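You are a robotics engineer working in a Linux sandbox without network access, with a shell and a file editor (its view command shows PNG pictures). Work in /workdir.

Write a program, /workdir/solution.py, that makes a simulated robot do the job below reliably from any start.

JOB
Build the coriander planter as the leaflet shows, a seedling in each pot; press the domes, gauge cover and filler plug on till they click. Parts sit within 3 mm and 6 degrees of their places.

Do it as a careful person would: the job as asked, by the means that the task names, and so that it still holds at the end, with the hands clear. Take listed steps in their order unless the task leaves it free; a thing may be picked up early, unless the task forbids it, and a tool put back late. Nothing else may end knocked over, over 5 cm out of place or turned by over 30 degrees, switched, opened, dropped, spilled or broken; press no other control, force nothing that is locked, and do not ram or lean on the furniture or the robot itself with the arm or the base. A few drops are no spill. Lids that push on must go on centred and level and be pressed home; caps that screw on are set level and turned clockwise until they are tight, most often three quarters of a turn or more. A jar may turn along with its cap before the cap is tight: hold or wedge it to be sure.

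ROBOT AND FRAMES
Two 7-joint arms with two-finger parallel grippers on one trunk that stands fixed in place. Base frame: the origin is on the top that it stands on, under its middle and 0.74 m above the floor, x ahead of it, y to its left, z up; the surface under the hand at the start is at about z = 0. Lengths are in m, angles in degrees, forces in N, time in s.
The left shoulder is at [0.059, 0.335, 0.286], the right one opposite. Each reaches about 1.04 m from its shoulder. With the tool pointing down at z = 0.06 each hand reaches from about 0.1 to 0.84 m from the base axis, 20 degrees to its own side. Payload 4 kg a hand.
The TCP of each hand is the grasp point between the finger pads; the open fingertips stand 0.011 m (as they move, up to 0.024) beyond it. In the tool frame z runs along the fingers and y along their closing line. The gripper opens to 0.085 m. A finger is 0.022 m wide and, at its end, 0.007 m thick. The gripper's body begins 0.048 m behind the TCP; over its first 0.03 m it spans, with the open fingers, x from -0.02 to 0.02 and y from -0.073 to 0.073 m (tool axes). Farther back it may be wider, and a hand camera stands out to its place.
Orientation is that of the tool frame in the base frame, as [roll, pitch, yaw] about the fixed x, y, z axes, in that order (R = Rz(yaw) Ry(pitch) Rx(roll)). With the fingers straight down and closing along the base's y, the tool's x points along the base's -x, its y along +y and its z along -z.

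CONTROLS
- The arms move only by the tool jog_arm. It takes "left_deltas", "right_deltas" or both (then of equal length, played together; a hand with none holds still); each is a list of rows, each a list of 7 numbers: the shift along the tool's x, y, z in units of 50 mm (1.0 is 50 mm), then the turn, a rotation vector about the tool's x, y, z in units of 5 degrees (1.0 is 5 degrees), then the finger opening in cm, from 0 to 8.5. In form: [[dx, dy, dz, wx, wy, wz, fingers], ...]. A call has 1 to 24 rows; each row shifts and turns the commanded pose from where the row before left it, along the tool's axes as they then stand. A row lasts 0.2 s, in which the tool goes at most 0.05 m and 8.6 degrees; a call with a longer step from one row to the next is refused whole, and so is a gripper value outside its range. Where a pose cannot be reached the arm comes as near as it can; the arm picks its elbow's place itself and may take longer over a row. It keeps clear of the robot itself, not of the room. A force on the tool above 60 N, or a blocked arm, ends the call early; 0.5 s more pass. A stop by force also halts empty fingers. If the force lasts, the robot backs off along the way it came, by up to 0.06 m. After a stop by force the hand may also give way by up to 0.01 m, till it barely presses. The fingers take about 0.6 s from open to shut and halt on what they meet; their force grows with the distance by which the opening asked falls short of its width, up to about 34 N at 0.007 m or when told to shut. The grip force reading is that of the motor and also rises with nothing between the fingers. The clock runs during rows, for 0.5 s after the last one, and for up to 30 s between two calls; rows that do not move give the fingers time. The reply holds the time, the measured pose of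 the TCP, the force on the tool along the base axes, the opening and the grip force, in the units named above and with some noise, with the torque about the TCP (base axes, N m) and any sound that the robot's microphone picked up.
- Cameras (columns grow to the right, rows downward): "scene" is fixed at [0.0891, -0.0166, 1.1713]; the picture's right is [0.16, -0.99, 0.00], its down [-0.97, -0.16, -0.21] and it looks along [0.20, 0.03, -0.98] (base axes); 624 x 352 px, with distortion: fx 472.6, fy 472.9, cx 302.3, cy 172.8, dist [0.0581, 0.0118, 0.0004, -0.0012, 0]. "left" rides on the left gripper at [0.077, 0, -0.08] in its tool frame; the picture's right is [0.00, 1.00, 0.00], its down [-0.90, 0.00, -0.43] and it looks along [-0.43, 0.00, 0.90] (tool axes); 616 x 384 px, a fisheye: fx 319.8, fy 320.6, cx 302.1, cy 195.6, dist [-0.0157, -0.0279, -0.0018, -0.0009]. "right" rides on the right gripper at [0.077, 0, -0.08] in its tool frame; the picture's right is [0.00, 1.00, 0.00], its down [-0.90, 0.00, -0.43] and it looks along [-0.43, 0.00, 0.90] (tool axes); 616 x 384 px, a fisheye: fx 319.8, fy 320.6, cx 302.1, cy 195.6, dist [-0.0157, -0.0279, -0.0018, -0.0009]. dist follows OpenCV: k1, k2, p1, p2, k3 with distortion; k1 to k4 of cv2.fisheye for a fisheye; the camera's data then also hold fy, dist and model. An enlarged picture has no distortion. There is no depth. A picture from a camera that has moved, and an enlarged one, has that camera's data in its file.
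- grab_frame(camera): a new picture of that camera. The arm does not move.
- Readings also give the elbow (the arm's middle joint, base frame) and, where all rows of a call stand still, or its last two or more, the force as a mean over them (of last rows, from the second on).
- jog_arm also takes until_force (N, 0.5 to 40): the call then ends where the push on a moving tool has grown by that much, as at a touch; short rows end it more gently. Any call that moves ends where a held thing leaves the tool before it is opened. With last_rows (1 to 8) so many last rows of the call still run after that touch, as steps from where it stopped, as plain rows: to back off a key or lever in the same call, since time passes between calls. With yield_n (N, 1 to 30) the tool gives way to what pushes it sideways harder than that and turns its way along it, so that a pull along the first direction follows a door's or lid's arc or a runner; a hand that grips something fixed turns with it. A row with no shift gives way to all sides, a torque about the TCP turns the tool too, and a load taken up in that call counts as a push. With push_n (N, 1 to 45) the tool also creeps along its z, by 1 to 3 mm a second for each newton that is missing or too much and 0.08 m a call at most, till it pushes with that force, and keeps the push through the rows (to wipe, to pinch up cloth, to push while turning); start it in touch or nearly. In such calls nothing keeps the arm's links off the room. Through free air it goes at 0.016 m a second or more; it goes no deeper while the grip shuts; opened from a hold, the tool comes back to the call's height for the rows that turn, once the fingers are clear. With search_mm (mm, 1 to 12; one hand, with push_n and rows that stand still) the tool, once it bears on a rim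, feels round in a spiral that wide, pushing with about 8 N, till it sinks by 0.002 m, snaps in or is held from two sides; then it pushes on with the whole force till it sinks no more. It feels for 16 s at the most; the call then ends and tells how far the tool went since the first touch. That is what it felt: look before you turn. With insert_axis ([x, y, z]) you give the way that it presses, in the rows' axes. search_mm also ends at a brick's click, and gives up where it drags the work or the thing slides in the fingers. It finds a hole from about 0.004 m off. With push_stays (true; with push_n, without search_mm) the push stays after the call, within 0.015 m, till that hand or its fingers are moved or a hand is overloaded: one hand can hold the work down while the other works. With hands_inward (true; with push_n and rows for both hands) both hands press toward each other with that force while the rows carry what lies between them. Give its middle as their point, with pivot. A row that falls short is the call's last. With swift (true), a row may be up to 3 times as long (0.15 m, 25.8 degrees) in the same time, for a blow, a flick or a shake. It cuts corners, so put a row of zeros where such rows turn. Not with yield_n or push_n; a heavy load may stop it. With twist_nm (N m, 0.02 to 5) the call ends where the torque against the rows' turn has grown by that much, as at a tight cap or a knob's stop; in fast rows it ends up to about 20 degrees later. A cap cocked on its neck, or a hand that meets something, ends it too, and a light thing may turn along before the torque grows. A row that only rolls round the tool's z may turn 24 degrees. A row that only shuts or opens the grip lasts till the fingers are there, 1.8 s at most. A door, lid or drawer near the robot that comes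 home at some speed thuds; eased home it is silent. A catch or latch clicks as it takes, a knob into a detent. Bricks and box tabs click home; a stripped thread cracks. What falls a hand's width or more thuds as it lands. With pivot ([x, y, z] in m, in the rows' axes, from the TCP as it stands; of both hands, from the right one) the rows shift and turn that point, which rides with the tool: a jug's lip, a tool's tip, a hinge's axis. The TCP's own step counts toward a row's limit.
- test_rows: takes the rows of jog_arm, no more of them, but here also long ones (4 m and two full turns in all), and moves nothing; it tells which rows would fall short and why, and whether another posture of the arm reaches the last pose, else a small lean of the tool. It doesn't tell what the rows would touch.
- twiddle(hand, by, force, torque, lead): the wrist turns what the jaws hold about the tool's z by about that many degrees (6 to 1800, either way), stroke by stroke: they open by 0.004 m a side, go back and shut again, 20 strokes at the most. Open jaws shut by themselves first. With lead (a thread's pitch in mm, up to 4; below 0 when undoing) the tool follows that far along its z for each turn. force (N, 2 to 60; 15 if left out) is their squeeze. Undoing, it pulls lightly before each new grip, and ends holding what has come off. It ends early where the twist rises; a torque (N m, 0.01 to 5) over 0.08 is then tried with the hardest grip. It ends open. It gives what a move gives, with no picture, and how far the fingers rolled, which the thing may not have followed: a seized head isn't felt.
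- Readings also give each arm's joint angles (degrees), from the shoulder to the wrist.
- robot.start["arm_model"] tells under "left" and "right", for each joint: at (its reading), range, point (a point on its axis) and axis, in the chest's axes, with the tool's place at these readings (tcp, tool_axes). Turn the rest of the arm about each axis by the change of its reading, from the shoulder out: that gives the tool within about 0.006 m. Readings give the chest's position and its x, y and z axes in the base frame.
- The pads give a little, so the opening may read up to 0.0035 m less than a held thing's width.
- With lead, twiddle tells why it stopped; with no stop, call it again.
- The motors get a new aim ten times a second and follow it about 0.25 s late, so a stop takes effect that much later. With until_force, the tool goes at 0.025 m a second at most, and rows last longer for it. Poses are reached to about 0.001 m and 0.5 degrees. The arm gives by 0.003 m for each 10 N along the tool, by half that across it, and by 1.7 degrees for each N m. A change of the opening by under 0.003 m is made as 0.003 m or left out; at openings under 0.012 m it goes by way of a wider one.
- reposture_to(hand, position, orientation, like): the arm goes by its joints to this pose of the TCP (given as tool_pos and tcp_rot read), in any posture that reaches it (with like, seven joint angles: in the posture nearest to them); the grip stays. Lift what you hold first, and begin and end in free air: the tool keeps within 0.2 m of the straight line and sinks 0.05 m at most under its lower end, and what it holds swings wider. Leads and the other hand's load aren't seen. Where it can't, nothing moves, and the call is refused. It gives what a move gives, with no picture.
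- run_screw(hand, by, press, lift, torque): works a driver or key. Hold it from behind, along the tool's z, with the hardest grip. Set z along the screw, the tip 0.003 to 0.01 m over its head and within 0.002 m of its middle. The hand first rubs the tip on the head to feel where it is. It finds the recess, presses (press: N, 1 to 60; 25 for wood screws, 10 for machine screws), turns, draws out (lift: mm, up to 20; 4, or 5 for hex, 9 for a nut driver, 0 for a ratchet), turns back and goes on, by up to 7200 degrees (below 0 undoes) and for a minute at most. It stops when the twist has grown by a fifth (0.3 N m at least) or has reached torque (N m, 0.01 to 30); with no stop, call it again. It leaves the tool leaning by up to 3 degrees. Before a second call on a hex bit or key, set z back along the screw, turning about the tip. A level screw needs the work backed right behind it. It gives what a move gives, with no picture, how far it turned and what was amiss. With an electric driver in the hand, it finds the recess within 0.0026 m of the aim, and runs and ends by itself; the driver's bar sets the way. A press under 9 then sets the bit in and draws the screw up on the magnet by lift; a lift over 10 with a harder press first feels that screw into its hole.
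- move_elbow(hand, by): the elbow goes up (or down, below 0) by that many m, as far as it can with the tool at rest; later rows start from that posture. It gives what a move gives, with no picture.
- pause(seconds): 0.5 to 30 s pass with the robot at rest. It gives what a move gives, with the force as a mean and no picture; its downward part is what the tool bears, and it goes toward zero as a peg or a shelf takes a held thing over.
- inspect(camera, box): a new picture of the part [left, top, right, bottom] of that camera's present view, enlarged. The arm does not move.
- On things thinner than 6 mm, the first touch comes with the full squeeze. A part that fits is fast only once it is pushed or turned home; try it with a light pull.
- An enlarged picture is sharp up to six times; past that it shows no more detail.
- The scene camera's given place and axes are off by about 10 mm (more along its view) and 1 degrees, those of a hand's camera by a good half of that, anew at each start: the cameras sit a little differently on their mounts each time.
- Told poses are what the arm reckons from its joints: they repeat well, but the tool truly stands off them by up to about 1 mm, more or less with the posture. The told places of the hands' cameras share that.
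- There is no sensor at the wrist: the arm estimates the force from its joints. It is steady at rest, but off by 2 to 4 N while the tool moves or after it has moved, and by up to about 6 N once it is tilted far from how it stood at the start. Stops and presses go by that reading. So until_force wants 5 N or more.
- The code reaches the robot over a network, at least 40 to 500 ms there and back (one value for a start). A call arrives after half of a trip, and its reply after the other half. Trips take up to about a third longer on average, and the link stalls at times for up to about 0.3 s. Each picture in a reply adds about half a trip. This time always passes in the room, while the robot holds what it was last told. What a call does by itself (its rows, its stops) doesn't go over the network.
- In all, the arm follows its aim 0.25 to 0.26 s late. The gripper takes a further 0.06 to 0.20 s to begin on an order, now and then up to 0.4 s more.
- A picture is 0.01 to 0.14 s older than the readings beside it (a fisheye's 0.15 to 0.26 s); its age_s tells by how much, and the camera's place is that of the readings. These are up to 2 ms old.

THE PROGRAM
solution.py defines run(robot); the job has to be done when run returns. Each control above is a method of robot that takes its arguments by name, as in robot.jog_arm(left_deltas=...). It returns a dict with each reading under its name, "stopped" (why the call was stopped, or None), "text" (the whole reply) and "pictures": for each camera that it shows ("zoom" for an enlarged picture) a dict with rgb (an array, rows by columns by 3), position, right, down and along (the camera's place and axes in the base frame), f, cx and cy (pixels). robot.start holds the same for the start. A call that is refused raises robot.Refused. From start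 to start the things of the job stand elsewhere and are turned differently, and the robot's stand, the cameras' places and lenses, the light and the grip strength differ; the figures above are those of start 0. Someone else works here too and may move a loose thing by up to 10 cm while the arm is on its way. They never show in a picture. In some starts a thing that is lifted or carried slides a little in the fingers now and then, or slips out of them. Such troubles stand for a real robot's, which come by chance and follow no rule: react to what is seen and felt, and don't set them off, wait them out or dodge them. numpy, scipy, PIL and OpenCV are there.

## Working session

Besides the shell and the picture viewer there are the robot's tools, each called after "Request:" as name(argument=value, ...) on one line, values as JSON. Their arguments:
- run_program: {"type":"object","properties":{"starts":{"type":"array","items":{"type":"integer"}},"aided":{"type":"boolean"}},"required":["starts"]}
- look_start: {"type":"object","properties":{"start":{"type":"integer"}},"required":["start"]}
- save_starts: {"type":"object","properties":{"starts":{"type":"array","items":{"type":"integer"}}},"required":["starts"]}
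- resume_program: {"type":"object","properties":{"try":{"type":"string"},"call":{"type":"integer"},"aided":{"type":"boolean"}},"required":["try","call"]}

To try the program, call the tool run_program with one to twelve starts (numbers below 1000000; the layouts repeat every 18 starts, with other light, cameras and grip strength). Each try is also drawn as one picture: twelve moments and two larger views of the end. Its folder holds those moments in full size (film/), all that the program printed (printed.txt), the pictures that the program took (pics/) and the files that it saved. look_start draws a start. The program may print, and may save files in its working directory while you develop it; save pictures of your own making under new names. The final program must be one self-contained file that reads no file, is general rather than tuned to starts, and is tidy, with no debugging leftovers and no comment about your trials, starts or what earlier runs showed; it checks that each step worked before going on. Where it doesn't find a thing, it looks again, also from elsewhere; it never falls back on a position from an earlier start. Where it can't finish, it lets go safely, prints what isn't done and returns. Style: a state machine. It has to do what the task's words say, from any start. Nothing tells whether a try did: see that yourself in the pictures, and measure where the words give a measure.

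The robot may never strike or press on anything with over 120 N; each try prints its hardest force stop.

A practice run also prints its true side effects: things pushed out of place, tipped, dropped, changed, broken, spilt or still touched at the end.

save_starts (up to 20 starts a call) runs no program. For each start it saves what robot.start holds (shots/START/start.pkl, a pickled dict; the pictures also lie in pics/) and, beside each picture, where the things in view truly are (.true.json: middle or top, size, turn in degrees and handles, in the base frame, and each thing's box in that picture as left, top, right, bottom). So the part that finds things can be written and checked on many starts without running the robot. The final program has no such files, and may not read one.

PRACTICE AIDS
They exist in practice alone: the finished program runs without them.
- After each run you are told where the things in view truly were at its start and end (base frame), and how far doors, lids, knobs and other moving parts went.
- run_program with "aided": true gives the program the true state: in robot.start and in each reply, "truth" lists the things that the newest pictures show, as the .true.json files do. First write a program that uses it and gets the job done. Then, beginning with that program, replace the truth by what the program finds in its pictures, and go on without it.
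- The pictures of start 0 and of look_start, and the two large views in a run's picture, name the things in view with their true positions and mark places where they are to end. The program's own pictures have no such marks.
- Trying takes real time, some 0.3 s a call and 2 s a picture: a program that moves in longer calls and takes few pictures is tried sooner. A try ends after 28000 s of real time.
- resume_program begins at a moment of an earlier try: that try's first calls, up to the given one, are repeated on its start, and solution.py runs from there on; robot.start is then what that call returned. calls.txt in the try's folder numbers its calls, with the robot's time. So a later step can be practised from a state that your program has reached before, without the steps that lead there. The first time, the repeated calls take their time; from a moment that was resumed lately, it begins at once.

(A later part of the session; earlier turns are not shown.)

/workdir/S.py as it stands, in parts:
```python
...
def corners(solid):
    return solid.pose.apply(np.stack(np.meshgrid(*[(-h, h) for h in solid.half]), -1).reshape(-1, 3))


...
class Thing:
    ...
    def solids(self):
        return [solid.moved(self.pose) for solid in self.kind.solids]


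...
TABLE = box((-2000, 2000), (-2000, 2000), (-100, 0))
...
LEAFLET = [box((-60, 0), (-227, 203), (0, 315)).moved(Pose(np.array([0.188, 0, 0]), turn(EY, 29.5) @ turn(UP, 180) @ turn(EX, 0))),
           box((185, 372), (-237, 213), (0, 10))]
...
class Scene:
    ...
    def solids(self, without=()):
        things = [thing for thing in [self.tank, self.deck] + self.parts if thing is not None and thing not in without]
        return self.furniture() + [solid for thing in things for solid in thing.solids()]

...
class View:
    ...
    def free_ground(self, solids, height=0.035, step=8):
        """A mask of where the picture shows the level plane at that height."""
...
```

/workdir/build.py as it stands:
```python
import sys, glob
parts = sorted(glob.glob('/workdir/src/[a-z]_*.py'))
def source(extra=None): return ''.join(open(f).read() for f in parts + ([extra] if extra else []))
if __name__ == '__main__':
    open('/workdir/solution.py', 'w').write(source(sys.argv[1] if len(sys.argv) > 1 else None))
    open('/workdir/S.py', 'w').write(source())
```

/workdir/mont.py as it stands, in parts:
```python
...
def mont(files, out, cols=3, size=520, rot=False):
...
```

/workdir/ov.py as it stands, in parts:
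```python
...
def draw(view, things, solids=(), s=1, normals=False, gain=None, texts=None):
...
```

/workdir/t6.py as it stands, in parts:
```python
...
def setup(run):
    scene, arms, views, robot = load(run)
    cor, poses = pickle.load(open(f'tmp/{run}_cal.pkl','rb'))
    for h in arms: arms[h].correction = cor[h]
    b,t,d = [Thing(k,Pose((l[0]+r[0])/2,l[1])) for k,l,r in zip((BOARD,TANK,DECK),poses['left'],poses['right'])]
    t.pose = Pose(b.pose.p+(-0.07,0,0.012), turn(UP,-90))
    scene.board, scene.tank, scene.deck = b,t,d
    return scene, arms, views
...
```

```bash
cd /workdir && cat src/e_x_find.py src/f_arm.py
```

```text
# ---------------------------------------------------------------- finding things

@lru_cache(maxsize=None)
def lying(kind):
    """The angle of a lying part's axis from the vertical, and the height of its middle."""
    pitches = np.arange(65.0, 116)
    heights = -((kind.skin - UP * kind.height / 2) @ turn(EY, pitches)[:, 2].T).min(0)
    return pitches[heights.argmin()], heights.min()


def bearings_of(kind):
    """The ways in which a part may rest."""
    pitch, height = lying(kind)
    ways = [(np.eye(3), kind.height / 2)] + [(turn(EY, 180), kind.height / 2)] * (kind not in (WICK, SEEDLING))
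    return ways + [(turn(UP, a) @ turn(EY, pitch), height) for a in range(0, 180 if kind is WICK else 360, 15)]


def is_lying(thing):
    return abs(thing.pose.axis[2]) < 0.8


def resting(thing, ground):
    """The part set down on the ground under it, as a guess."""
    axis = thing.pose.axis
    level = turn(UP, np.degrees(np.arctan2(axis[1], axis[0])))
    if is_lying(thing):
        spread = (20, 20, 2, 0, 8, 30)
    else:
        thing, spread = posed(thing.kind, thing.middle, np.eye(3) if axis[2] > 0 else turn(EY, 180)), (20, 20, 0.7, 0.3, 0.3, 0)
    skin = thing.pose.apply(thing.kind.skin)
    under = ground(skin if is_lying(thing) else thing.middle[None])
    thing = Thing(thing.kind, thing.pose.shifted(-UP * (skin[:, 2] - under).min()))
    return Guess(thing, Pose(thing.middle, level), spread)


def fit_resting(thing, views, ground, solids, windows=((8, 5), (3, 2, 1.5))):
    """The part fitted to the views, and how well they bear it out."""
    views = [view for view in views if view.frames(thing.middle, -20)]
    solids = near(solids, thing.middle, 0.15)
    for window in windows:
        thing, = refine([resting(thing, ground)], views, window, solids)
    share, amount = support(thing, views, solids)
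    return share * min(1.0, 0.4 + amount), thing


def near(solids, point, distance):
    return [solid for solid in solids if solid.distance(point[None])[0] < distance]


def overlap(thing, solids):
    """Whether the part would reach well into any of the solids."""
    core = thing.middle + (thing.pose.apply(thing.kind.skin) - thing.middle) * 0.6
    return clearance(solids, np.c_[core, np.zeros(len(core))]) < 0


def find_parts(wanted, views, area, scene):
    """Loose parts that the views show in the area, beside those known; wanted tells how many of each kind at most."""
    solids, found = [solid for solid in scene.solids() if solid is not TABLE], []
    spots, masked = grid(*area, 0.005, scene.ground), [(view, view.free_ground(solids)) for view in views]
    for kind, count in wanted.items():
        for guess in search(kind, masked, spots, 0.005, bearings_of(kind), count + 5) if count else []:
            for one in variants(guess):
                found.append(fit_resting(one, views, scene.ground, solids))
    chosen = []
    for share, thing in sorted(found, key=lambda pair: -pair[0]):
        room = sum(other.kind is thing.kind for other in chosen) < wanted[thing.kind]
        thing.share = share
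        if share > SEEN and room and not overlap(thing, solids):
            chosen.append(thing)
            solids = solids + thing.solids()
    return chosen, found


def variants(guess):
    """The poses that look much like this one."""
    kind, middle = guess.kind, guess.middle
    if kind in (WICK, SEEDLING, FLOAT):
        return [guess]
    ways = [guess.pose.R, turn(UP, 180) @ guess.pose.R] if is_lying(guess) else []
    return [posed(kind, middle, R) for R in ways + [np.eye(3), turn(EY, 180)] * (kind is PLUG or not ways)]
SEEN = 0.4


# ---------------------------------------------------------------- moving an arm

OPEN = 0.085
JOINT_MARGIN = 10
TRANSIT_ROOM = 0.025


class Setback(Exception):
    """A step did not go as planned."""


def swing(a, b, way=0):
    """Poses on a straight line from a to b that turn about the vertical the short way, or else the long way."""
    D = b.R @ a.R.T
    twist = np.degrees(np.arctan2(D[1, 0] - D[0, 1], D[0, 0] + D[1, 1]))
    twist -= 360 * np.sign(twist) * way
    w = to_rotvec(a.R.T @ turn(UP, -twist) @ b.R)
    n = int(max(1, np.ceil(np.linalg.norm(b.p - a.p) / 0.045), np.ceil(np.hypot(twist, np.degrees(np.linalg.norm(w))) / 7.5)))
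    return [Pose(a.p + (b.p - a.p) * t, turn(UP, twist * t) @ a.R @ from_rotvec(w * t)) for t in np.arange(1, n + 1) / n]


def raised(pose, height):
    return pose.shifted(UP * max(0.0, height - pose.p[2]))


def stacked(poses):
    return np.array([pose.p for pose in poses]), np.array([pose.R for pose in poses])


@dataclass
class Route:
    """A way through free air: tool poses to jog along, then postures to go through, then poses again."""
    leave: list
    postures: list
    arrive: list


class Arm:
    def __init__(self, robot, hand, scene):
        self.robot, self.hand, self.scene = robot, hand, scene
        self.chain = Chain(robot.start, hand)
        self.side = np.sign(self.chain.shoulder[1])
        self.other = None
        self.load = None
        self.opening = OPEN
        self.read(robot.start)
        self.lens = robot.start["pictures"][hand]
        self.mount = self.pose.inverse() @ camera_pose(self.lens)
        self.correction = np.zeros(6)
        self.white = np.ones(3)
        foot = self.chain.shoulder * (1, 1, 0)
        self.column = [rod(foot, foot + 0.22 * UP, 0.047), rod(foot + 0.2 * UP, foot + 0.34 * UP, 0.066)]

    def read(self, reply):
        self.reply = reply
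        self.q = np.array(reply[self.hand + "_joint angles"])
        self.pose = Pose(np.array(reply[self.hand + "_tool_pos"]),
                         Rotation.from_euler("xyz", reply[self.hand + "_tcp_rot"], degrees=True).as_matrix())
        self.gap = reply[self.hand + "_finger_gap"]
        self.force = np.array(reply[self.hand + "_contact_force"])

    # What the arm takes up.

    def link_balls(self, q):
        points = self.chain.forward(q)[3]
        t = np.linspace(0, 1, 8)[:, None]
        line = [points[..., i, None, :] * (1 - t) + points[..., j, None, :] * t for i, j in ((1, 3), (3, 5), (5, 6))]
        centres = np.concatenate([line[0][..., 2:, :], line[1], line[2][..., 1:5, :]], -2)
        return np.concatenate([centres, np.full(centres.shape[:-1] + (1,), 0.055)], -1)

    def tool_balls(self, opening=None):
        balls = hand_balls(self.gap if opening is None or self.load else opening)
        return np.vstack([balls, carried(self.load.kind.balls, self.load.pose.p, self.load.pose.R)]) if self.load else balls

    def links(self):
        points = self.chain.forward(self.q)[3]
        return self.column + [rod(points[i], points[j], 0.055).grown(0.002) for i, j in ((1, 3), (3, 5), (5, 6))]

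    def body(self):
        return self.links() + [solid.moved(self.pose) for solid in (peg(0, 0, (-150, 25), 75), peg(60, 0, (-180, -70), 50))]

    def obstacles(self, without=()):
        return self.scene.solids(without) + self.other.body()

    def room(self, q, balls, solids):
        """Least room round the hand and the links, in each of the postures."""
        p, R = self.chain.forward(q)[:2]
        return np.minimum(clearance(solids + self.column, carried(balls, p, R)), clearance(solids, self.link_balls(q)))

    # Planning.

    def effort(self, p, R):
        """How awkward each of the poses is to take from the present posture; infinite where out of reach."""
        q = self.chain.postures(p, R, np.arange(-60, 61, 20.0))
        margin, travel = self.chain.margin(q), np.abs(q - self.q)
        elbow = self.chain.forward(np.nan_to_num(q))[3][..., 3, 2]
        cost = (travel.max(-1) + travel.sum(-1) / 4) / 200 + np.maximum(30 - margin, 0) / 15 + np.maximum(0.55 - elbow, 0) * 5
        cost += np.maximum(20 - np.abs(q[..., 5]), 0) / 20
        return np.where(margin > JOINT_MARGIN - 3, cost, np.inf).min(-1)

    def traces(self, q, poses):
        """The postures along the poses, or None where the arm would come near a limit or drop its elbow."""
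        path, good = self.chain.follow(q, poses)
        least = min(JOINT_MARGIN, self.chain.margin(q) - 0.5)
        fine = good and self.chain.margin(path).min() > least and self.chain.margin(path[-1]) > JOINT_MARGIN
        return path if fine else None

    def can_go_on(self, q, stops, solids):
        """Whether the arm can follow straight lines through the stops with its links clear."""
        poses = [pose for a, b in zip(stops, stops[1:]) for pose in between(a, b, 0.03, 6)]
        path = self.traces(q, poses or stops)
        return path is not None and clearance(solids, self.link_balls(path)).min() > 0.01

    def elbow_droop(self, q):
        """How far the elbow is swivelled from its highest place, in degrees."""
        shoulder, elbow, wrist = self.chain.forward(q)[3][[1, 3, 5]]
        line = unit(wrist - shoulder)
        return angle_between(np.cross(line, elbow - shoulder), np.cross(line, UP))

    def route(self, stops, opening=None, by_joints=False):
        """A clear way to the first of the stops, from where the others can be reached; None if there is none."""
        solids, balls, goal = self.obstacles(), self.tool_balls(opening), stops[0]
        ends = clearance(solids + self.column, carried(balls, *stacked([self.pose, goal])))
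        if ends[1] < 0.004:
            return None
        needed = min(TRANSIT_ROOM, ends[1] - 0.002, self.room(self.q, balls, solids) - 0.002)
        find = self.joint_route if by_joints else self.jog_route
        return find(stops, solids, lambda path: self.room(path, balls, solids).min() > needed)

    def jog_route(self, stops, solids, is_clear):
        goal = stops[0]
        for height, detour in ((0, False), (0.22, False), (0.32, False), (0.32, True)):
            a, b = raised(self.pose, height), raised(goal, height)
            for way in (0, 1):
                across = swing(a, b, way)
                if detour:
                    half = across[len(across) // 2]
                    via = Pose(np.array([0.38, np.clip(half.p[1], -0.3, 0.3), height]), half.R)
                    across = swing(a, via) + swing(via, b)
                poses = (swing(self.pose, a) if a.p[2] > self.pose.p[2] else []) + across + (swing(b, goal) if b.p[2] > goal.p[2] else [])
                path = self.traces(self.q, poses)
                if path is not None and self.elbow_droop(path[-1]) < 40 and is_clear(path) and self.can_go_on(path[-1], stops, solids):
                    return Route(poses, [], [])
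        return None

    def joint_route(self, stops, solids, is_clear):
        goal = stops[0]
        for height in (0.25, 0.36):
            leave, top = swing(self.pose, raised(self.pose, height)), raised(goal, height)
            out = self.chain.follow(self.q, leave)[0]
            q = self.chain.postures(top.p[None], top.R[None])[0]
            q, miss = self.chain.settle(q[self.chain.margin(q) > JOINT_MARGIN], top.p, top.R, 6)
            q = q[miss < 0.001]
            cost = np.abs(q - out[-1]).max(-1) / 4 + [self.elbow_droop(one) for one in q] - np.minimum(self.chain.margin(q), 30)
            for end in q[np.argsort(cost)[:6]]:
                arrive = swing(top, goal)
                down = self.traces(end, arrive)
                line = np.linspace(out[-1], end, int(np.abs(end - out[-1]).max() / 5) + 2)
                if down is not None and is_clear(np.vstack([out, line, down])) and self.can_go_on(down[-1], stops, solids):
                    return Route(leave, self.legs(line), arrive)
        return None

    def legs(self, line):
        """The fewest postures that cut a line of postures into legs that the robot will take."""
        p = self.chain.forward(line)[0]
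        for count in range(1, 6):
            cuts = np.linspace(0, len(line) - 1, count + 1).astype(int)
            if all(p[i:j + 1, 2].min() > min(p[i, 2], p[j, 2]) - 0.03
                   and np.linalg.norm(p[i:j + 1] - np.linspace(p[i], p[j], j + 1 - i), axis=1).max() < 0.15 for i, j in zip(cuts, cuts[1:])):
                break
        return list(line[cuts[1:]])

    def first_reachable(self, options, opening=None, tries=10):
        """Of (cost, stops, tag) options the cheapest to which there is a route: (cost, route, stops, tag), or None."""
        if not options:
            return None
        costs = np.array([cost for cost, _, _ in options])
        costs = costs + np.max([self.effort(*stacked([stops[end] for _, stops, _ in options])) for end in (0, -1)], 0)
        order = [i for i in np.argsort(costs) if np.isfinite(costs[i])]
        order = order[:tries // 2] + order[tries // 2::max(1, len(order) // (2 * tries))][:tries // 2]
        for by_joints in (False, True):
            for i in order:
                route = self.route(options[i][1], opening, by_joints)
                if route:
                    return (costs[i] + by_joints, route, *options[i][1:])
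        return None

    # Moving.

    def rows(self, poses):
        rows, at = [], self.pose
        for pose in poses:
            step = at.inverse() @ pose
            rows.append([*map(float, step.p / 0.05), *map(float, np.degrees(to_rotvec(step.R)) / 5), round(self.opening * 100, 3)])
            at = pose
        return rows

    def jog(self, poses, **options):
        """Plays rows through the poses; True if they ran to their end."""
        rows = self.rows(poses)
        for i in range(0, len(rows), 24):
            self.read(self.robot.jog_arm(**{self.hand + "_deltas": rows[i:i + 24]}, **options))
            if self.reply["stopped"]:
                return False
        return True

    def follow(self, poses):
        if poses and not (self.jog(poses + poses[-1:]) and self.is_at(poses[-1])):
            raise Setback(f"the {self.hand} arm stopped on its way ({self.reply['stopped'] or 'it fell short'})")

    def is_at(self, pose):
        off = pose.inverse() @ self.pose
        return np.linalg.norm(off.p) < 0.005 and np.linalg.norm(to_rotvec(off.R)) < 0.04

    def line(self, goal, step=0.03):
        self.follow(between(self.pose, goal, step, 7))

    def travel(self, route, opening=None):
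        if opening is not None and not self.load:
            self.opening = opening
        self.follow(route.leave)
        for q in route.postures:
            pose = self.chain.pose(q)
            angles = Rotation.from_matrix(pose.R).as_euler("xyz", degrees=True)
            try:
                self.read(self.robot.reposture_to(hand=self.hand, position=pose.p.tolist(), orientation=angles.tolist(), like=q.tolist()))
            except self.robot.Refused:
                raise Setback(f"the {self.hand} arm refused a change of posture")
            if np.abs(self.q - q).max() > 15:
                raise Setback(f"the {self.hand} arm took another posture than planned")
        self.follow(route.arrive)

    def go_to_any(self, options, opening=None):
        """Travels to the best of the options and returns its stops and tag."""
        best = self.first_reachable(options, opening)
        if best is None:
            raise Setback(f"the {self.hand} arm finds no clear way")
        self.travel(best[1], opening)
        return best[2:]

    def parking(self):
        out = turn(UP, 25 if self.side > 0 else -10)
        spot = self.chain.shoulder * (1, 1, 0) + out @ (0.47, 0, 0.48)
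        return [(0, [Pose(spot, out @ turn(EY, -15) @ tool_down(yaw))], None) for yaw in range(60, 301, 30)]

    def park(self):
        """Lifts the hand out of the other arm's way."""
        if not any(self.is_at(stops[0]) for _, stops, _ in self.parking()):
            self.go_to_any(self.parking())

    # Looking.

    def camera(self):
        return (self.pose @ self.mount).nudged(self.correction)

    def viewpoints(self, target, distance, leans):
        """Options for looking at the target, from each (degrees off the vertical, heading) and with any roll."""
        options = []
        for lean, towards in leans:
            back = turn(UP, towards) @ turn(EY, lean) @ UP
            R, eye = frame_about(-back), target + distance * back
            options += [(0, [Pose(eye, R @ turn(UP, roll)) @ self.mount.inverse()], None) for roll in range(0, 360, 20)]
        return [(max(0, angle_between(stops[0].axis, -UP) - 30) / 30, stops, tag) for _, stops, tag in options]

    def snap(self, points=None):
        """An enlarged picture round the points, or of the whole middle of the view."""
        height, width = self.lens["rgb"].shape[:2]
        centre, half = np.array([width, height]) / 2, height / 2
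        if points is not None:
            q = self.camera().local(points)
            off = np.arctan2(np.hypot(q[:, 0], q[:, 1]), q[:, 2])[:, None]
            uv = unit(q[:, :2]) * off * self.lens["f"] + (self.lens["cx"], self.lens["cy"])
            half = np.clip(np.ptp(uv, axis=0).max() / 2 + 12, 52, half)
            centre = np.clip((uv.min(0) + uv.max(0)) / 2, half, (width - half, height - half))
        reply = self.robot.inspect(camera=self.hand, box=[int(v) for v in (*(centre - half), *(centre + half))])
        blockers = [solid.moved(self.pose).grown(0.002) for solid in finger_solids(self.gap)]
        return View(reply["pictures"]["zoom"], self, blockers + [solid.grown(0.008) for solid in self.links()[:3] + self.other.body()])
```

```bash
cd /workdir && cat t6.py t3.py ov.py x_survey.py fake.py dims.py t5.py mont.py; ls tmp runs; cat shots/0/pics/*scene.true.json | head -80
```

```text
from ov import *
import sys, os
def truth(layout):
    t=[]
    for f in glob.glob(f'shots/{layout}/pics/*.true.json'):
        d=json.load(open(f))
        for o in (d if isinstance(d,list) else d.get('things',d)): t.append(o)
    return t
NAME={'clay wick':WICK,'coriander seedling':SEEDLING,'gauge float':FLOAT,'plant dome':DOME,'plant pot':POT}
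def setup(run):
    scene, arms, views, robot = load(run)
    cor, poses = pickle.load(open(f'tmp/{run}_cal.pkl','rb'))
    for h in arms: arms[h].correction = cor[h]
    b,t,d = [Thing(k,Pose((l[0]+r[0])/2,l[1])) for k,l,r in zip((BOARD,TANK,DECK),poses['left'],poses['right'])]
    t.pose = Pose(b.pose.p+(-0.07,0,0.012), turn(UP,-90))
    scene.board, scene.tank, scene.deck = b,t,d
    return scene, arms, views
if __name__=='__main__':
  for run in sys.argv[1:]:
    scene, arms, views = setup(run)
    if len(views)>8: views = views[:4]+views[7:11]
    c = scene.board.pose.p; t=time.time()
    chosen, found = find_parts(NEEDED, views, ((-0.06,c[1]-0.59),(c[0]+0.37,c[1]+0.58)), scene)
    T = truth(int(run.split('start')[1])%18)
    print(run, f'{time.time()-t:.0f}s', len(chosen))
    for k in NEEDED:
        txt=[]
        for th in chosen:
            if th.kind is k:
                ds=[np.linalg.norm((np.array(o['centre'])-(th.middle+(0.019*th.pose.axis if k is SEEDLING else 0)))) for o in T if NAME.get(o['name']) is k]
                txt.append(f"{th.share:.2f}{'L' if is_lying(th) else 'U' if th.pose.axis[2]>0 else 'I'}"+(f"/{min(ds)*1000:.0f}" if ds and min(ds)<0.02 else '/?'))
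        rest=[s for s,th in found if th.kind is k and not any(np.linalg.norm(th.middle-o.middle)<0.02 and o.kind is k for o in chosen)]
        print('   ',k.name, ' '.join(txt), ' next %.2f'%max(rest+[0]), 'MISSING' if len(txt)<NEEDED[k] else '')
    if os.environ.get('V'):
        for sh,th in found:
            if th.kind.name in os.environ['V']: print(th.kind.name, round(sh,2), th.middle.round(3), th.pose.axis.round(2))
    pickle.dump([(t.kind.name,t.pose.p,t.pose.R,t.share) for t in chosen], open(f'tmp/{run}_parts.pkl','wb'))
    mont([draw(v,chosen,scene.solids()[1:],texts=[f'{t.share:.2f}' for t in chosen]) for v in views],f'tmp/{run}.png',4,500)
from ov import *
import sys
def fixtures(scene, arms, views):
    out = []
    for kind, z, yaws in ((BOARD,0,range(-6,7,2)),(TANK,0.012,range(0,360,6)),(DECK,0.012,range(0,360,6))):
        f = search(kind, views, ((0.15,-0.3),(0.6,0.3)), [(turn(UP,a),kind.height/2) for a in yaws], lambda s: z, [], 0.01, 3)
        out.append(f[0][1])
    res = {}
    for h,a in arms.items():
        own = [v for v in views if v.arm is a]
        th = refine([Guess(t,t.pose,(20,20,0.5,0.1,0.1,5)) for t in out], own, (20,12,7,4,2,1.5,1.5), calibrating=a)
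        res[h] = th
    return res
if __name__=='__main__':
  for run in sorted(glob.glob('runs/00[89]_*/survey.pkl')):
    run = run.split('/')[1]
    scene, arms, views, robot = load(run); t=time.time()
    res = fixtures(scene, arms, views)
    for h,a in arms.items():
        own = [v for v in views if v.arm is a]
        print(run, h[0], (a.correction[:3]*1000).round(1), np.degrees(a.correction[3:]).round(2), *[f"{(t.pose.p*1000).round(1)} {np.degrees(np.arctan2(t.pose.R[1,0],t.pose.R[0,0])):.1f} s{support(t,own)[0]:.2f}" for t in res[h]])
    pickle.dump(({h:a.correction for h,a in arms.items()}, {h:[(t.pose.p,t.pose.R) for t in res[h]] for h in res}), open(f'tmp/{run}_cal.pkl','wb'))
  print(time.time()-t)
"""Offline helpers on saved surveys."""
import pickle, time, glob, json, cv2, numpy as np
from S import *
import fake
from mont import mont
def load(run):
    d = pickle.load(open(f'/workdir/runs/{run}/survey.pkl','rb'))
    scene = Scene(); robot = fake.Fake(d['start'])
    arms = {h: Arm(robot,h,scene) for h in HANDS}; arms['left'].other, arms['right'].other = arms['right'], arms['left']
    views = []
    for v in d['views']:
        for h in HANDS: arms[h].q = v['q'][h]; arms[h].pose = arms[h].chain.pose(v['q'][h])
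        a = arms[v['hand']]; a.pose = Pose(*v['pose'])
        views.append(View(v['picture'], a, [s.moved(a.pose).grown(0.002) for s in finger_solids(v['gap'])] + [s.grown(0.008) for s in a.links()[:3] + a.other.body()]))
        views[-1].rgb = v['picture']['rgb']
    return scene, arms, views, robot
COL = {'wick':(0,0,255),'float':(255,0,255),'filler plug':(0,255,255),'gauge cover':(255,255,0),'pot':(0,255,0),'seedling':(255,128,0),'dome':(0,128,255)}
def draw(view, things, solids=(), s=1, normals=False, gain=None, texts=None):
    im = view.rgb[:,:,::-1].astype(np.float32); im = np.clip(im*(gain or max(1,120/im.mean())),0,255).astype(np.uint8)
    im = cv2.resize(im,None,fx=s,fy=s,interpolation=cv2.INTER_CUBIC)
    for k,t in enumerate(things):
        eye = view.camera.p
        P,T,_ = outline(t.kind, t.pose.local(eye), 60 if t.kind.round and s==1 and view.f<600 else 200); P = t.pose.apply(P); keep = ~hidden(view.blockers+list(solids),P,eye)
        uv = (view.project(P[keep])+0.5)*s-0.5
        c = COL.get(t.kind.name,(0,0,255))
        if not len(uv): continue
        N = view.normals(P[keep], T[keep]@t.pose.R.T)
        for (u,v),n in zip(uv,N):
            if abs(u)<5000 and abs(v)<5000:
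                cv2.circle(im,(int(u*8),int(v*8)),7,c,-1,cv2.LINE_AA,3)
                if normals: cv2.line(im,(int(u),int(v)),(int(u+6*n[0]),int(v+6*n[1])),c,1)
        if texts and np.abs(uv.mean(0)).max()<5000: cv2.putText(im,texts[k],tuple(int(x) for x in uv.mean(0)),0,0.45,(255,255,255),1)
    return im

import pickle, time
def run(robot):
    scene = Scene()
    L, R = arms = [Arm(robot, h, scene) for h in HANDS]
    L.other, R.other = R, L
    out = []
    def shot(arm, options):
        try:
            arm.go_to_any(options, OPEN)
        except Setback as e:
            print('setback', e, arm.reply['text'][-200:]); return
        v = arm.robot.inspect(camera=arm.hand, box=[116,0,500,384])['pictures']['zoom']
        out.append(dict(picture=v, hand=arm.hand, q={a.hand: a.q for a in arms}, gap=arm.gap, pose=(arm.pose.p, arm.pose.R)))
    for arm, spots in ((L, [(0.46, 0.14), (0.48, 0.40), (0.25, 0.42), (0.20, 0.13)]), (R, [(0.46, -0.14), (0.48, -0.42), (0.25, -0.45), (0.20, -0.15)])):
        arm.other.park()
        for x, y in spots:
            shot(arm, arm.viewpoints(np.array([x, y, 0]), 0.44, [(0, 0)]) + [(c+1,s,t) for c,s,t in arm.viewpoints(np.array([x, y, 0]), 0.44, [(12, a) for a in range(0, 360, 60)])])
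        for (x, y, z), yaw in zip(((0.38, -0.04, 0.2), (0.36, -0.04, 0.28), (0.38, -0.04, 0.22)), (100, 180, 260)):
            shot(arm, [(0, [Pose(np.array([x, y, z]), tool_down(yaw - 40 * arm.side))], None)])
    for x, y in ((0.22, -0.3), (0.36, -0.25), (0.52, -0.3), (0.42, -0.45), (0.27, -0.48)):
        shot(arm, arm.viewpoints(np.array([x, y, 0]), 0.33, [(0, 0)] + [(12, a) for a in range(0, 360, 60)]))
    print(len(out), arm.reply['time_s'])
    pickle.dump(dict(start=robot.start, views=out), open('survey.pkl', 'wb'))
"""Kinematic stand-in for the robot."""
import pickle, numpy as np
from S import *
class Fake:
    class Refused(Exception): pass
    def __init__(s, start):
        s.start = pickle.load(open(f'/workdir/shots/{start}/start.pkl','rb')) if isinstance(start,int) else start
        s.ch = {h: Chain(s.start,h) for h in HANDS}; s.q = {h: np.array(s.start[h+'_joint angles']) for h in HANDS}
        s.gap = {h: 0.085 for h in HANDS}; s.t = 0; s.n = 0; s.nrep = 0
    def reply(s):
        r = dict(stopped=None, text='', time_s=round(s.t,1))
        for h in HANDS:
            P = s.ch[h].pose(s.q[h])
            r.update({h+'_joint angles': s.q[h].round(1), h+'_tool_pos': P.p, h+'_tcp_rot': Rotation.from_matrix(P.R).as_euler('xyz',degrees=True), h+'_finger_gap': s.gap[h], h+'_contact_force':[0,0,0]})
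        return r
    def jog_arm(s, left_deltas=None, right_deltas=None, **kw):
        h = 'left' if left_deltas else 'right'; rows = left_deltas or right_deltas
        P = s.ch[h].pose(s.q[h]); assert len(rows) <= 24
        for r in rows:
            r = np.array(r); assert np.linalg.norm(r[:3]) <= 1 and np.linalg.norm(r[3:6])*5 <= 8.6, r
            P = P.nudged([*(r[:3]*0.05), *np.radians(r[3:6]*5)]); s.q[h] = s.ch[h].settle(s.q[h], P.p, P.R)[0]; s.gap[h] = r[6]/100
        s.t += 0.2*len(rows)+0.7; s.n += 1
        return s.reply()
    def reposture_to(s, hand, position, orientation, like):
        s.t += max(3, np.abs(s.q[hand]-like).max()/20); s.q[hand] = np.array(like); s.nrep += 1; print('  reposture', hand)
        return s.reply()
    def inspect(s, camera, box): return dict(pictures=dict(zoom={}))
    def test_rows(s, **kw): return dict(text='every row is in reach')
from ov import *
def cost(kind, data, window=2, count=300):
    tot=0; n=0
    for view, pose, solids in data:
        e = find_edges(view, Thing(kind,pose), window*MM, solids, count)
        if e:
            w = np.minimum(e.strength/0.08,1); tot += (w*np.exp(-0.5*(e.offset/max(0.6,0.12*MM*e.scale))**2)).sum(); n += len(w)
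    return tot/max(n,1)
def tune(make, P, names, data, steps=(0.5,0.2), refit=None):
    for st in steps:
        for k in names:
            xs = P[k]+st*np.arange(-4,5); cs = np.array([cost(make({**P,k:x}), data) for x in xs])
            c = np.convolve(np.pad(cs,1,'edge'),[.25,.5,.25],'valid'); i = c.argmax()
            d = 0 if i in (0,8) else 0.5*(c[i-1]-c[i+1])/(c[i-1]-2*c[i]+c[i+1])
            P[k] = round(float(xs[i]+d*st),2); 
            print(k, P[k], f'{cs.max():.3f}/{cs.min():.3f}', end='; ', flush=True)
        print()
        if refit: data = refit(make(P))
    return P
from dims import *
import sys
def rounded(a,b,r,z): return np.vstack([circle(sx*(a-r),sy*(b-r),z,r,32) for sx in (1,-1) for sy in (1,-1)])
def tank(P):
    k = make_tank()
    pieces=[Piece(np.vstack([rounded(P['a'],P['b'],P['r'],0),rounded(P['a'],P['b'],P['r'],P['h']-P['bev']),rounded(P['a']-P['bev'],P['b']-P['bev'],P['r'],P['h'])]),'teal'),
            Piece(rounded(P['ia'],P['ib'],4,P['ih']),opening=True,side=1)]
    for u in STATIONS: pieces += [Piece(circle(u+P['du'],0,P['sz'],P['ro'])), Piece(circle(u+P['du'],0,P['sz'],P['ri']),opening=True)]
    return Kind('tank',pieces,k.solids,k.opaque)
def deck(P):
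    k = make_deck()
    plate, handle = box((-P['a'],P['a']),(-P['b'],P['b']),(P['z0'],12)), box((-P['ha'],P['ha']),(P['h0'],P['h1']),(12,P['hz']))
    pieces=[Piece(corners(plate),'white'),Piece(corners(handle),'white')]
    for x,y,r in [(u+P['du'],0,P['r']) for u in STATIONS]+[(P['fx'],P['fy'],P['fr'])]:
        pieces += [Piece(circle(x,y,z,r),'white',True,s) for z,s in ((12,1),(P['z0'],-1))]
    pieces += [Piece(circle(P['gx'],P['gy'],P['gz'],P['gi']),opening=True), Piece(circle(P['gx'],P['gy'],P['gz'],P['go']))]
    return Kind('deck',pieces,k.solids,[handle.grown(-0.0004)])
T=[];D=[]
for run in ('009_start17','009_start6','009_start7','009_start15','009_start8'):
    scene, arms, views, robot = load(run)
    cor, poses = pickle.load(open(f'tmp/{run}_cal.pkl','rb'))
    for h in arms:
        arms[h].correction = cor[h]
        own=[v for v in views if v.arm is arms[h]]
        tk, dk = Thing(TANK,Pose(*poses[h][1])), Thing(DECK,Pose(*poses[h][2]))
        for v in own[4:7]+own[:1]:
            T.append((v,tk.pose,[])); D.append((v,dk.pose,tk.solids()))
if sys.argv[1]=='t': tune(tank, dict(a=170,b=55,r=8,h=68,bev=1.5,ia=165,ib=50,ih=68,sz=16,ro=10,ri=7,du=0), ['sz','ro','ri','du','a','b','h','bev','r','ia','ib','ih'], T)
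else: tune(deck, dict(a=170,b=55,z0=8,ha=40,h0=42,h1=51,hz=31,du=0,r=22.6,fx=136,fy=-24,fr=10.4,gx=136,gy=24,gz=22,gi=8.5,go=11.5), ['a','b','z0','h0','h1','hz','ha','du','r','fx','fy','fr','gz','gi','go','gx','gy'], D)
import sys, cv2, numpy as np
def mont(files, out, cols=3, size=520, rot=False):
    ims=[]
    for f in files:
        im=cv2.imread(f) if isinstance(f,str) else f
        if rot: im=im[::-1,::-1].copy()
        s=size/im.shape[1]
        im=cv2.resize(im,(size,int(im.shape[0]*s)),interpolation=cv2.INTER_AREA if s<1 else cv2.INTER_CUBIC)
        if isinstance(f,str): cv2.putText(im,f.split('/')[-1][:-4],(5,18),0,0.55,(0,0,255),2)
        ims.append(im)
    H=max(i.shape[0] for i in ims)
    ims=[np.pad(i,((0,H-i.shape[0]),(0,0),(0,0))) for i in ims]
    while len(ims)%cols: ims.append(np.zeros_like(ims[0]))
    cv2.imwrite(out,np.vstack([np.hstack(ims[i:i+cols]) for i in range(0,len(ims),cols)]))
if __name__=='__main__':
    mont(sys.argv[4:], sys.argv[1], int(sys.argv[2]), abs(int(sys.argv[3])), int(sys.argv[3])<0)
runs:
002_start1
003_start5
004_start5
005_start5
006_start5
007_start5
008_start0
008_start1
008_start2
008_start3
008_start4
008_start5
009_start10
009_start11
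009_start12
009_start13
009_start14
009_start15
009_start16
009_start17
009_start6
009_start7
009_start8
009_start9

tmp:
008_start0_cal.pkl
008_start1.png
008_start1_cal.pkl
008_start1_parts.pkl
008_start2.png
008_start2_cal.pkl
008_start2_parts.pkl
008_start3_cal.pkl
008_start4_cal.pkl
008_start5_cal.pkl
009_start11_cal.pkl
009_start12_cal.pkl
009_start14_cal.pkl
009_start15_cal.pkl
009_start16_cal.pkl
009_start17_cal.pkl
009_start6_cal.pkl
009_start7_cal.pkl
009_start8_cal.pkl
009_start9_cal.pkl
a.png
a.txt
b.png
b.txt
c.png
cal_left.png
cal_right.png
m.png
m0.png
m1.png
m2.png
prof
survey.pkl
{"time_s": 0.0, "things": [{"name": "planter deck", "centre": [0.439, 0.048, 0.028], "size": [0.34, 0.11, 0.032], "yaw": 98.0, "tilt": 0, "foot_top_z": [0.012, 0.044], "box": [229, 97, 367, 141]}, {"name": "clay wick", "centre": [0.226, -0.239, 0.03], "size": [0.012, 0.012, 0.036], "yaw": 12.0, "tilt": 0, "foot_top_z": [0.012, 0.048], "box": [402, 217, 410, 223]}, {"name": "plant pot", "centre": [0.194, 0.265, 0.038], "size": [0.056, 0.053, 0.051], "yaw": -1.0, "tilt": 0, "foot_top_z": [0.012, 0.063], "box": [180, 190, 204, 215]}, {"name": "coriander seedling", "centre": [0.378, 0.454, 0.047], "size": [0.036, 0.036, 0.093], "yaw": -69.0, "tilt": 0, "foot_top_z": [0.0, 0.093], "box": [116, 106, 141, 127]}, {"name": "clay wick", "centre": [0.329, -0.269, 0.03], "size": [0.012, 0.012, 0.036], "yaw": 135.0, "tilt": 0, "foot_top_z": [0.012, 0.048], "box": [418, 176, 427, 183]}, {"name": "plant pot", "centre": [0.309, 0.496, 0.023], "size": [0.056, 0.053, 0.051], "yaw": 143.0, "tilt": 77, "foot_top_z": [-0.016, 0.063], "box": [95, 131, 122, 154]}, {"name": "coriander seedling", "centre": [0.322, 0.309, 0.059], "size": [0.036, 0.036, 0.093], "yaw": -42.0, "tilt": 0, "foot_top_z": [0.012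, 0.105], "box": [172, 136, 193, 156]}, {"name": "clay wick", "centre": [0.371, -0.239, 0.03], "size": [0.012, 0.012, 0.036], "yaw": -15.0, "tilt": 0, "foot_top_z": [0.012, 0.048], "box": [407, 156, 416, 165]}, {"name": "plant pot", "centre": [0.478, 0.295, 0.038], "size": [0.056, 0.053, 0.051], "yaw": -30.0, "tilt": 0, "foot_top_z": [0.012, 0.063], "box": [189, 79, 212, 98]}, {"name": "coriander seedling", "centre": [0.21, 0.356, 0.059], "size": [0.036, 0.036, 0.093], "yaw": -150.0, "tilt": 0, "foot_top_z": [0.012, 0.105], "box": [142, 181, 165, 197]}, {"name": "clay wick", "centre": [0.425, -0.226, 0.03], "size": [0.012, 0.012, 0.036], "yaw": 179.0, "tilt": 0, "foot_top_z": [0.012, 0.048], "box": [405, 134, 412, 143]}, {"name": "plant pot", "centre": [0.471, 0.493, 0.023], "size": [0.056, 0.053, 0.051], "yaw": -179.0, "tilt": 77, "foot_top_z": [-0.008, 0.055], "box": [111, 69, 136, 91]}, {"name": "coriander seedling", "centre": [0.386, 0.341, 0.059], "size": [0.036, 0.036, 0.093], "yaw": 99.0, "tilt": 0, "foot_top_z": [0.012, 0.105], "box": [164, 107, 185, 129]}, {"name": "gauge float", "centre": [0.27, -0.37, 0.067], "size": [0.015, 0.015, 0.11], "yaw": -90.0, "tilt": 0, "foot_top_z": [0.012, 0.122], "box": [459, 202, 480, 213]}, {"name": "plant dome", "centre": [0.212, -0.425, 0.033], "size": [0.056, 0.053, 0.077], "yaw": 35.0, "tilt": 104, "foot_top_z": [-0.006, 0.073], "box": [463, 221, 505, 256]}, {"name": "plant dome", "centre": [0.197, -0.299, 0.038], "size": [0.056, 0.053, 0.077], "yaw": -167.0, "tilt": 90, "foot_top_z": [0.011, 0.065], "box": [412, 223, 451, 248]}]}
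```

View /workdir/start0/pics/000_scene.png

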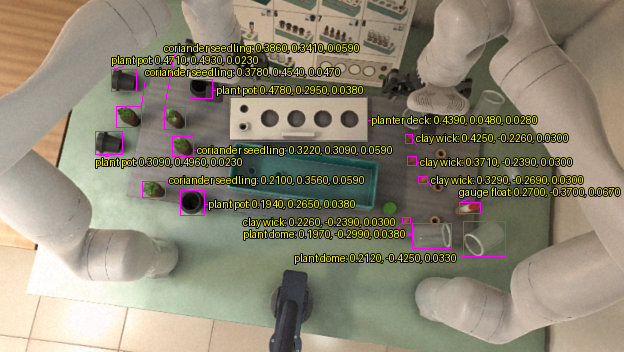

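```bash
cd /workdir && export OMP_NUM_THREADS=1 OPENBLAS_NUM_THREADS=1 && python3 build.py && cat > t8.py <<'EOF'
from t6 import *
scene, arms, views = setup(sys.argv[1])
if len(views)>8: views = views[:4]+views[7:11]
for s in LEAFLET: print(corners(s).round(3))
ims=[]
for v in views:
    im = draw(v,[])
    m = v.free_ground([s for s in scene.solids() if s is not TABLE])
    im[m<0.5] = (im[m<0.5]*0.6+np.array([0,0,80])).astype(np.uint8)
    ims.append(im)
mont(ims,'tmp/a.png',4,500)
EOF
python3 t8.py 008_start2
```

```text
[[ 0.24   0.227 -0.03 ]
 [ 0.395  0.227  0.245]
 [ 0.188  0.227 -0.   ]
 [ 0.343  0.227  0.274]
 [ 0.24  -0.203 -0.03 ]
 [ 0.395 -0.203  0.245]
 [ 0.188 -0.203  0.   ]
 [ 0.343 -0.203  0.274]]
[[ 0.185 -0.237  0.   ]
 [ 0.185 -0.237  0.01 ]
 [ 0.372 -0.237  0.   ]
 [ 0.372 -0.237  0.01 ]
 [ 0.185  0.213  0.   ]
 [ 0.185  0.213  0.01 ]
 [ 0.372  0.213  0.   ]
 [ 0.372  0.213  0.01 ]]
```

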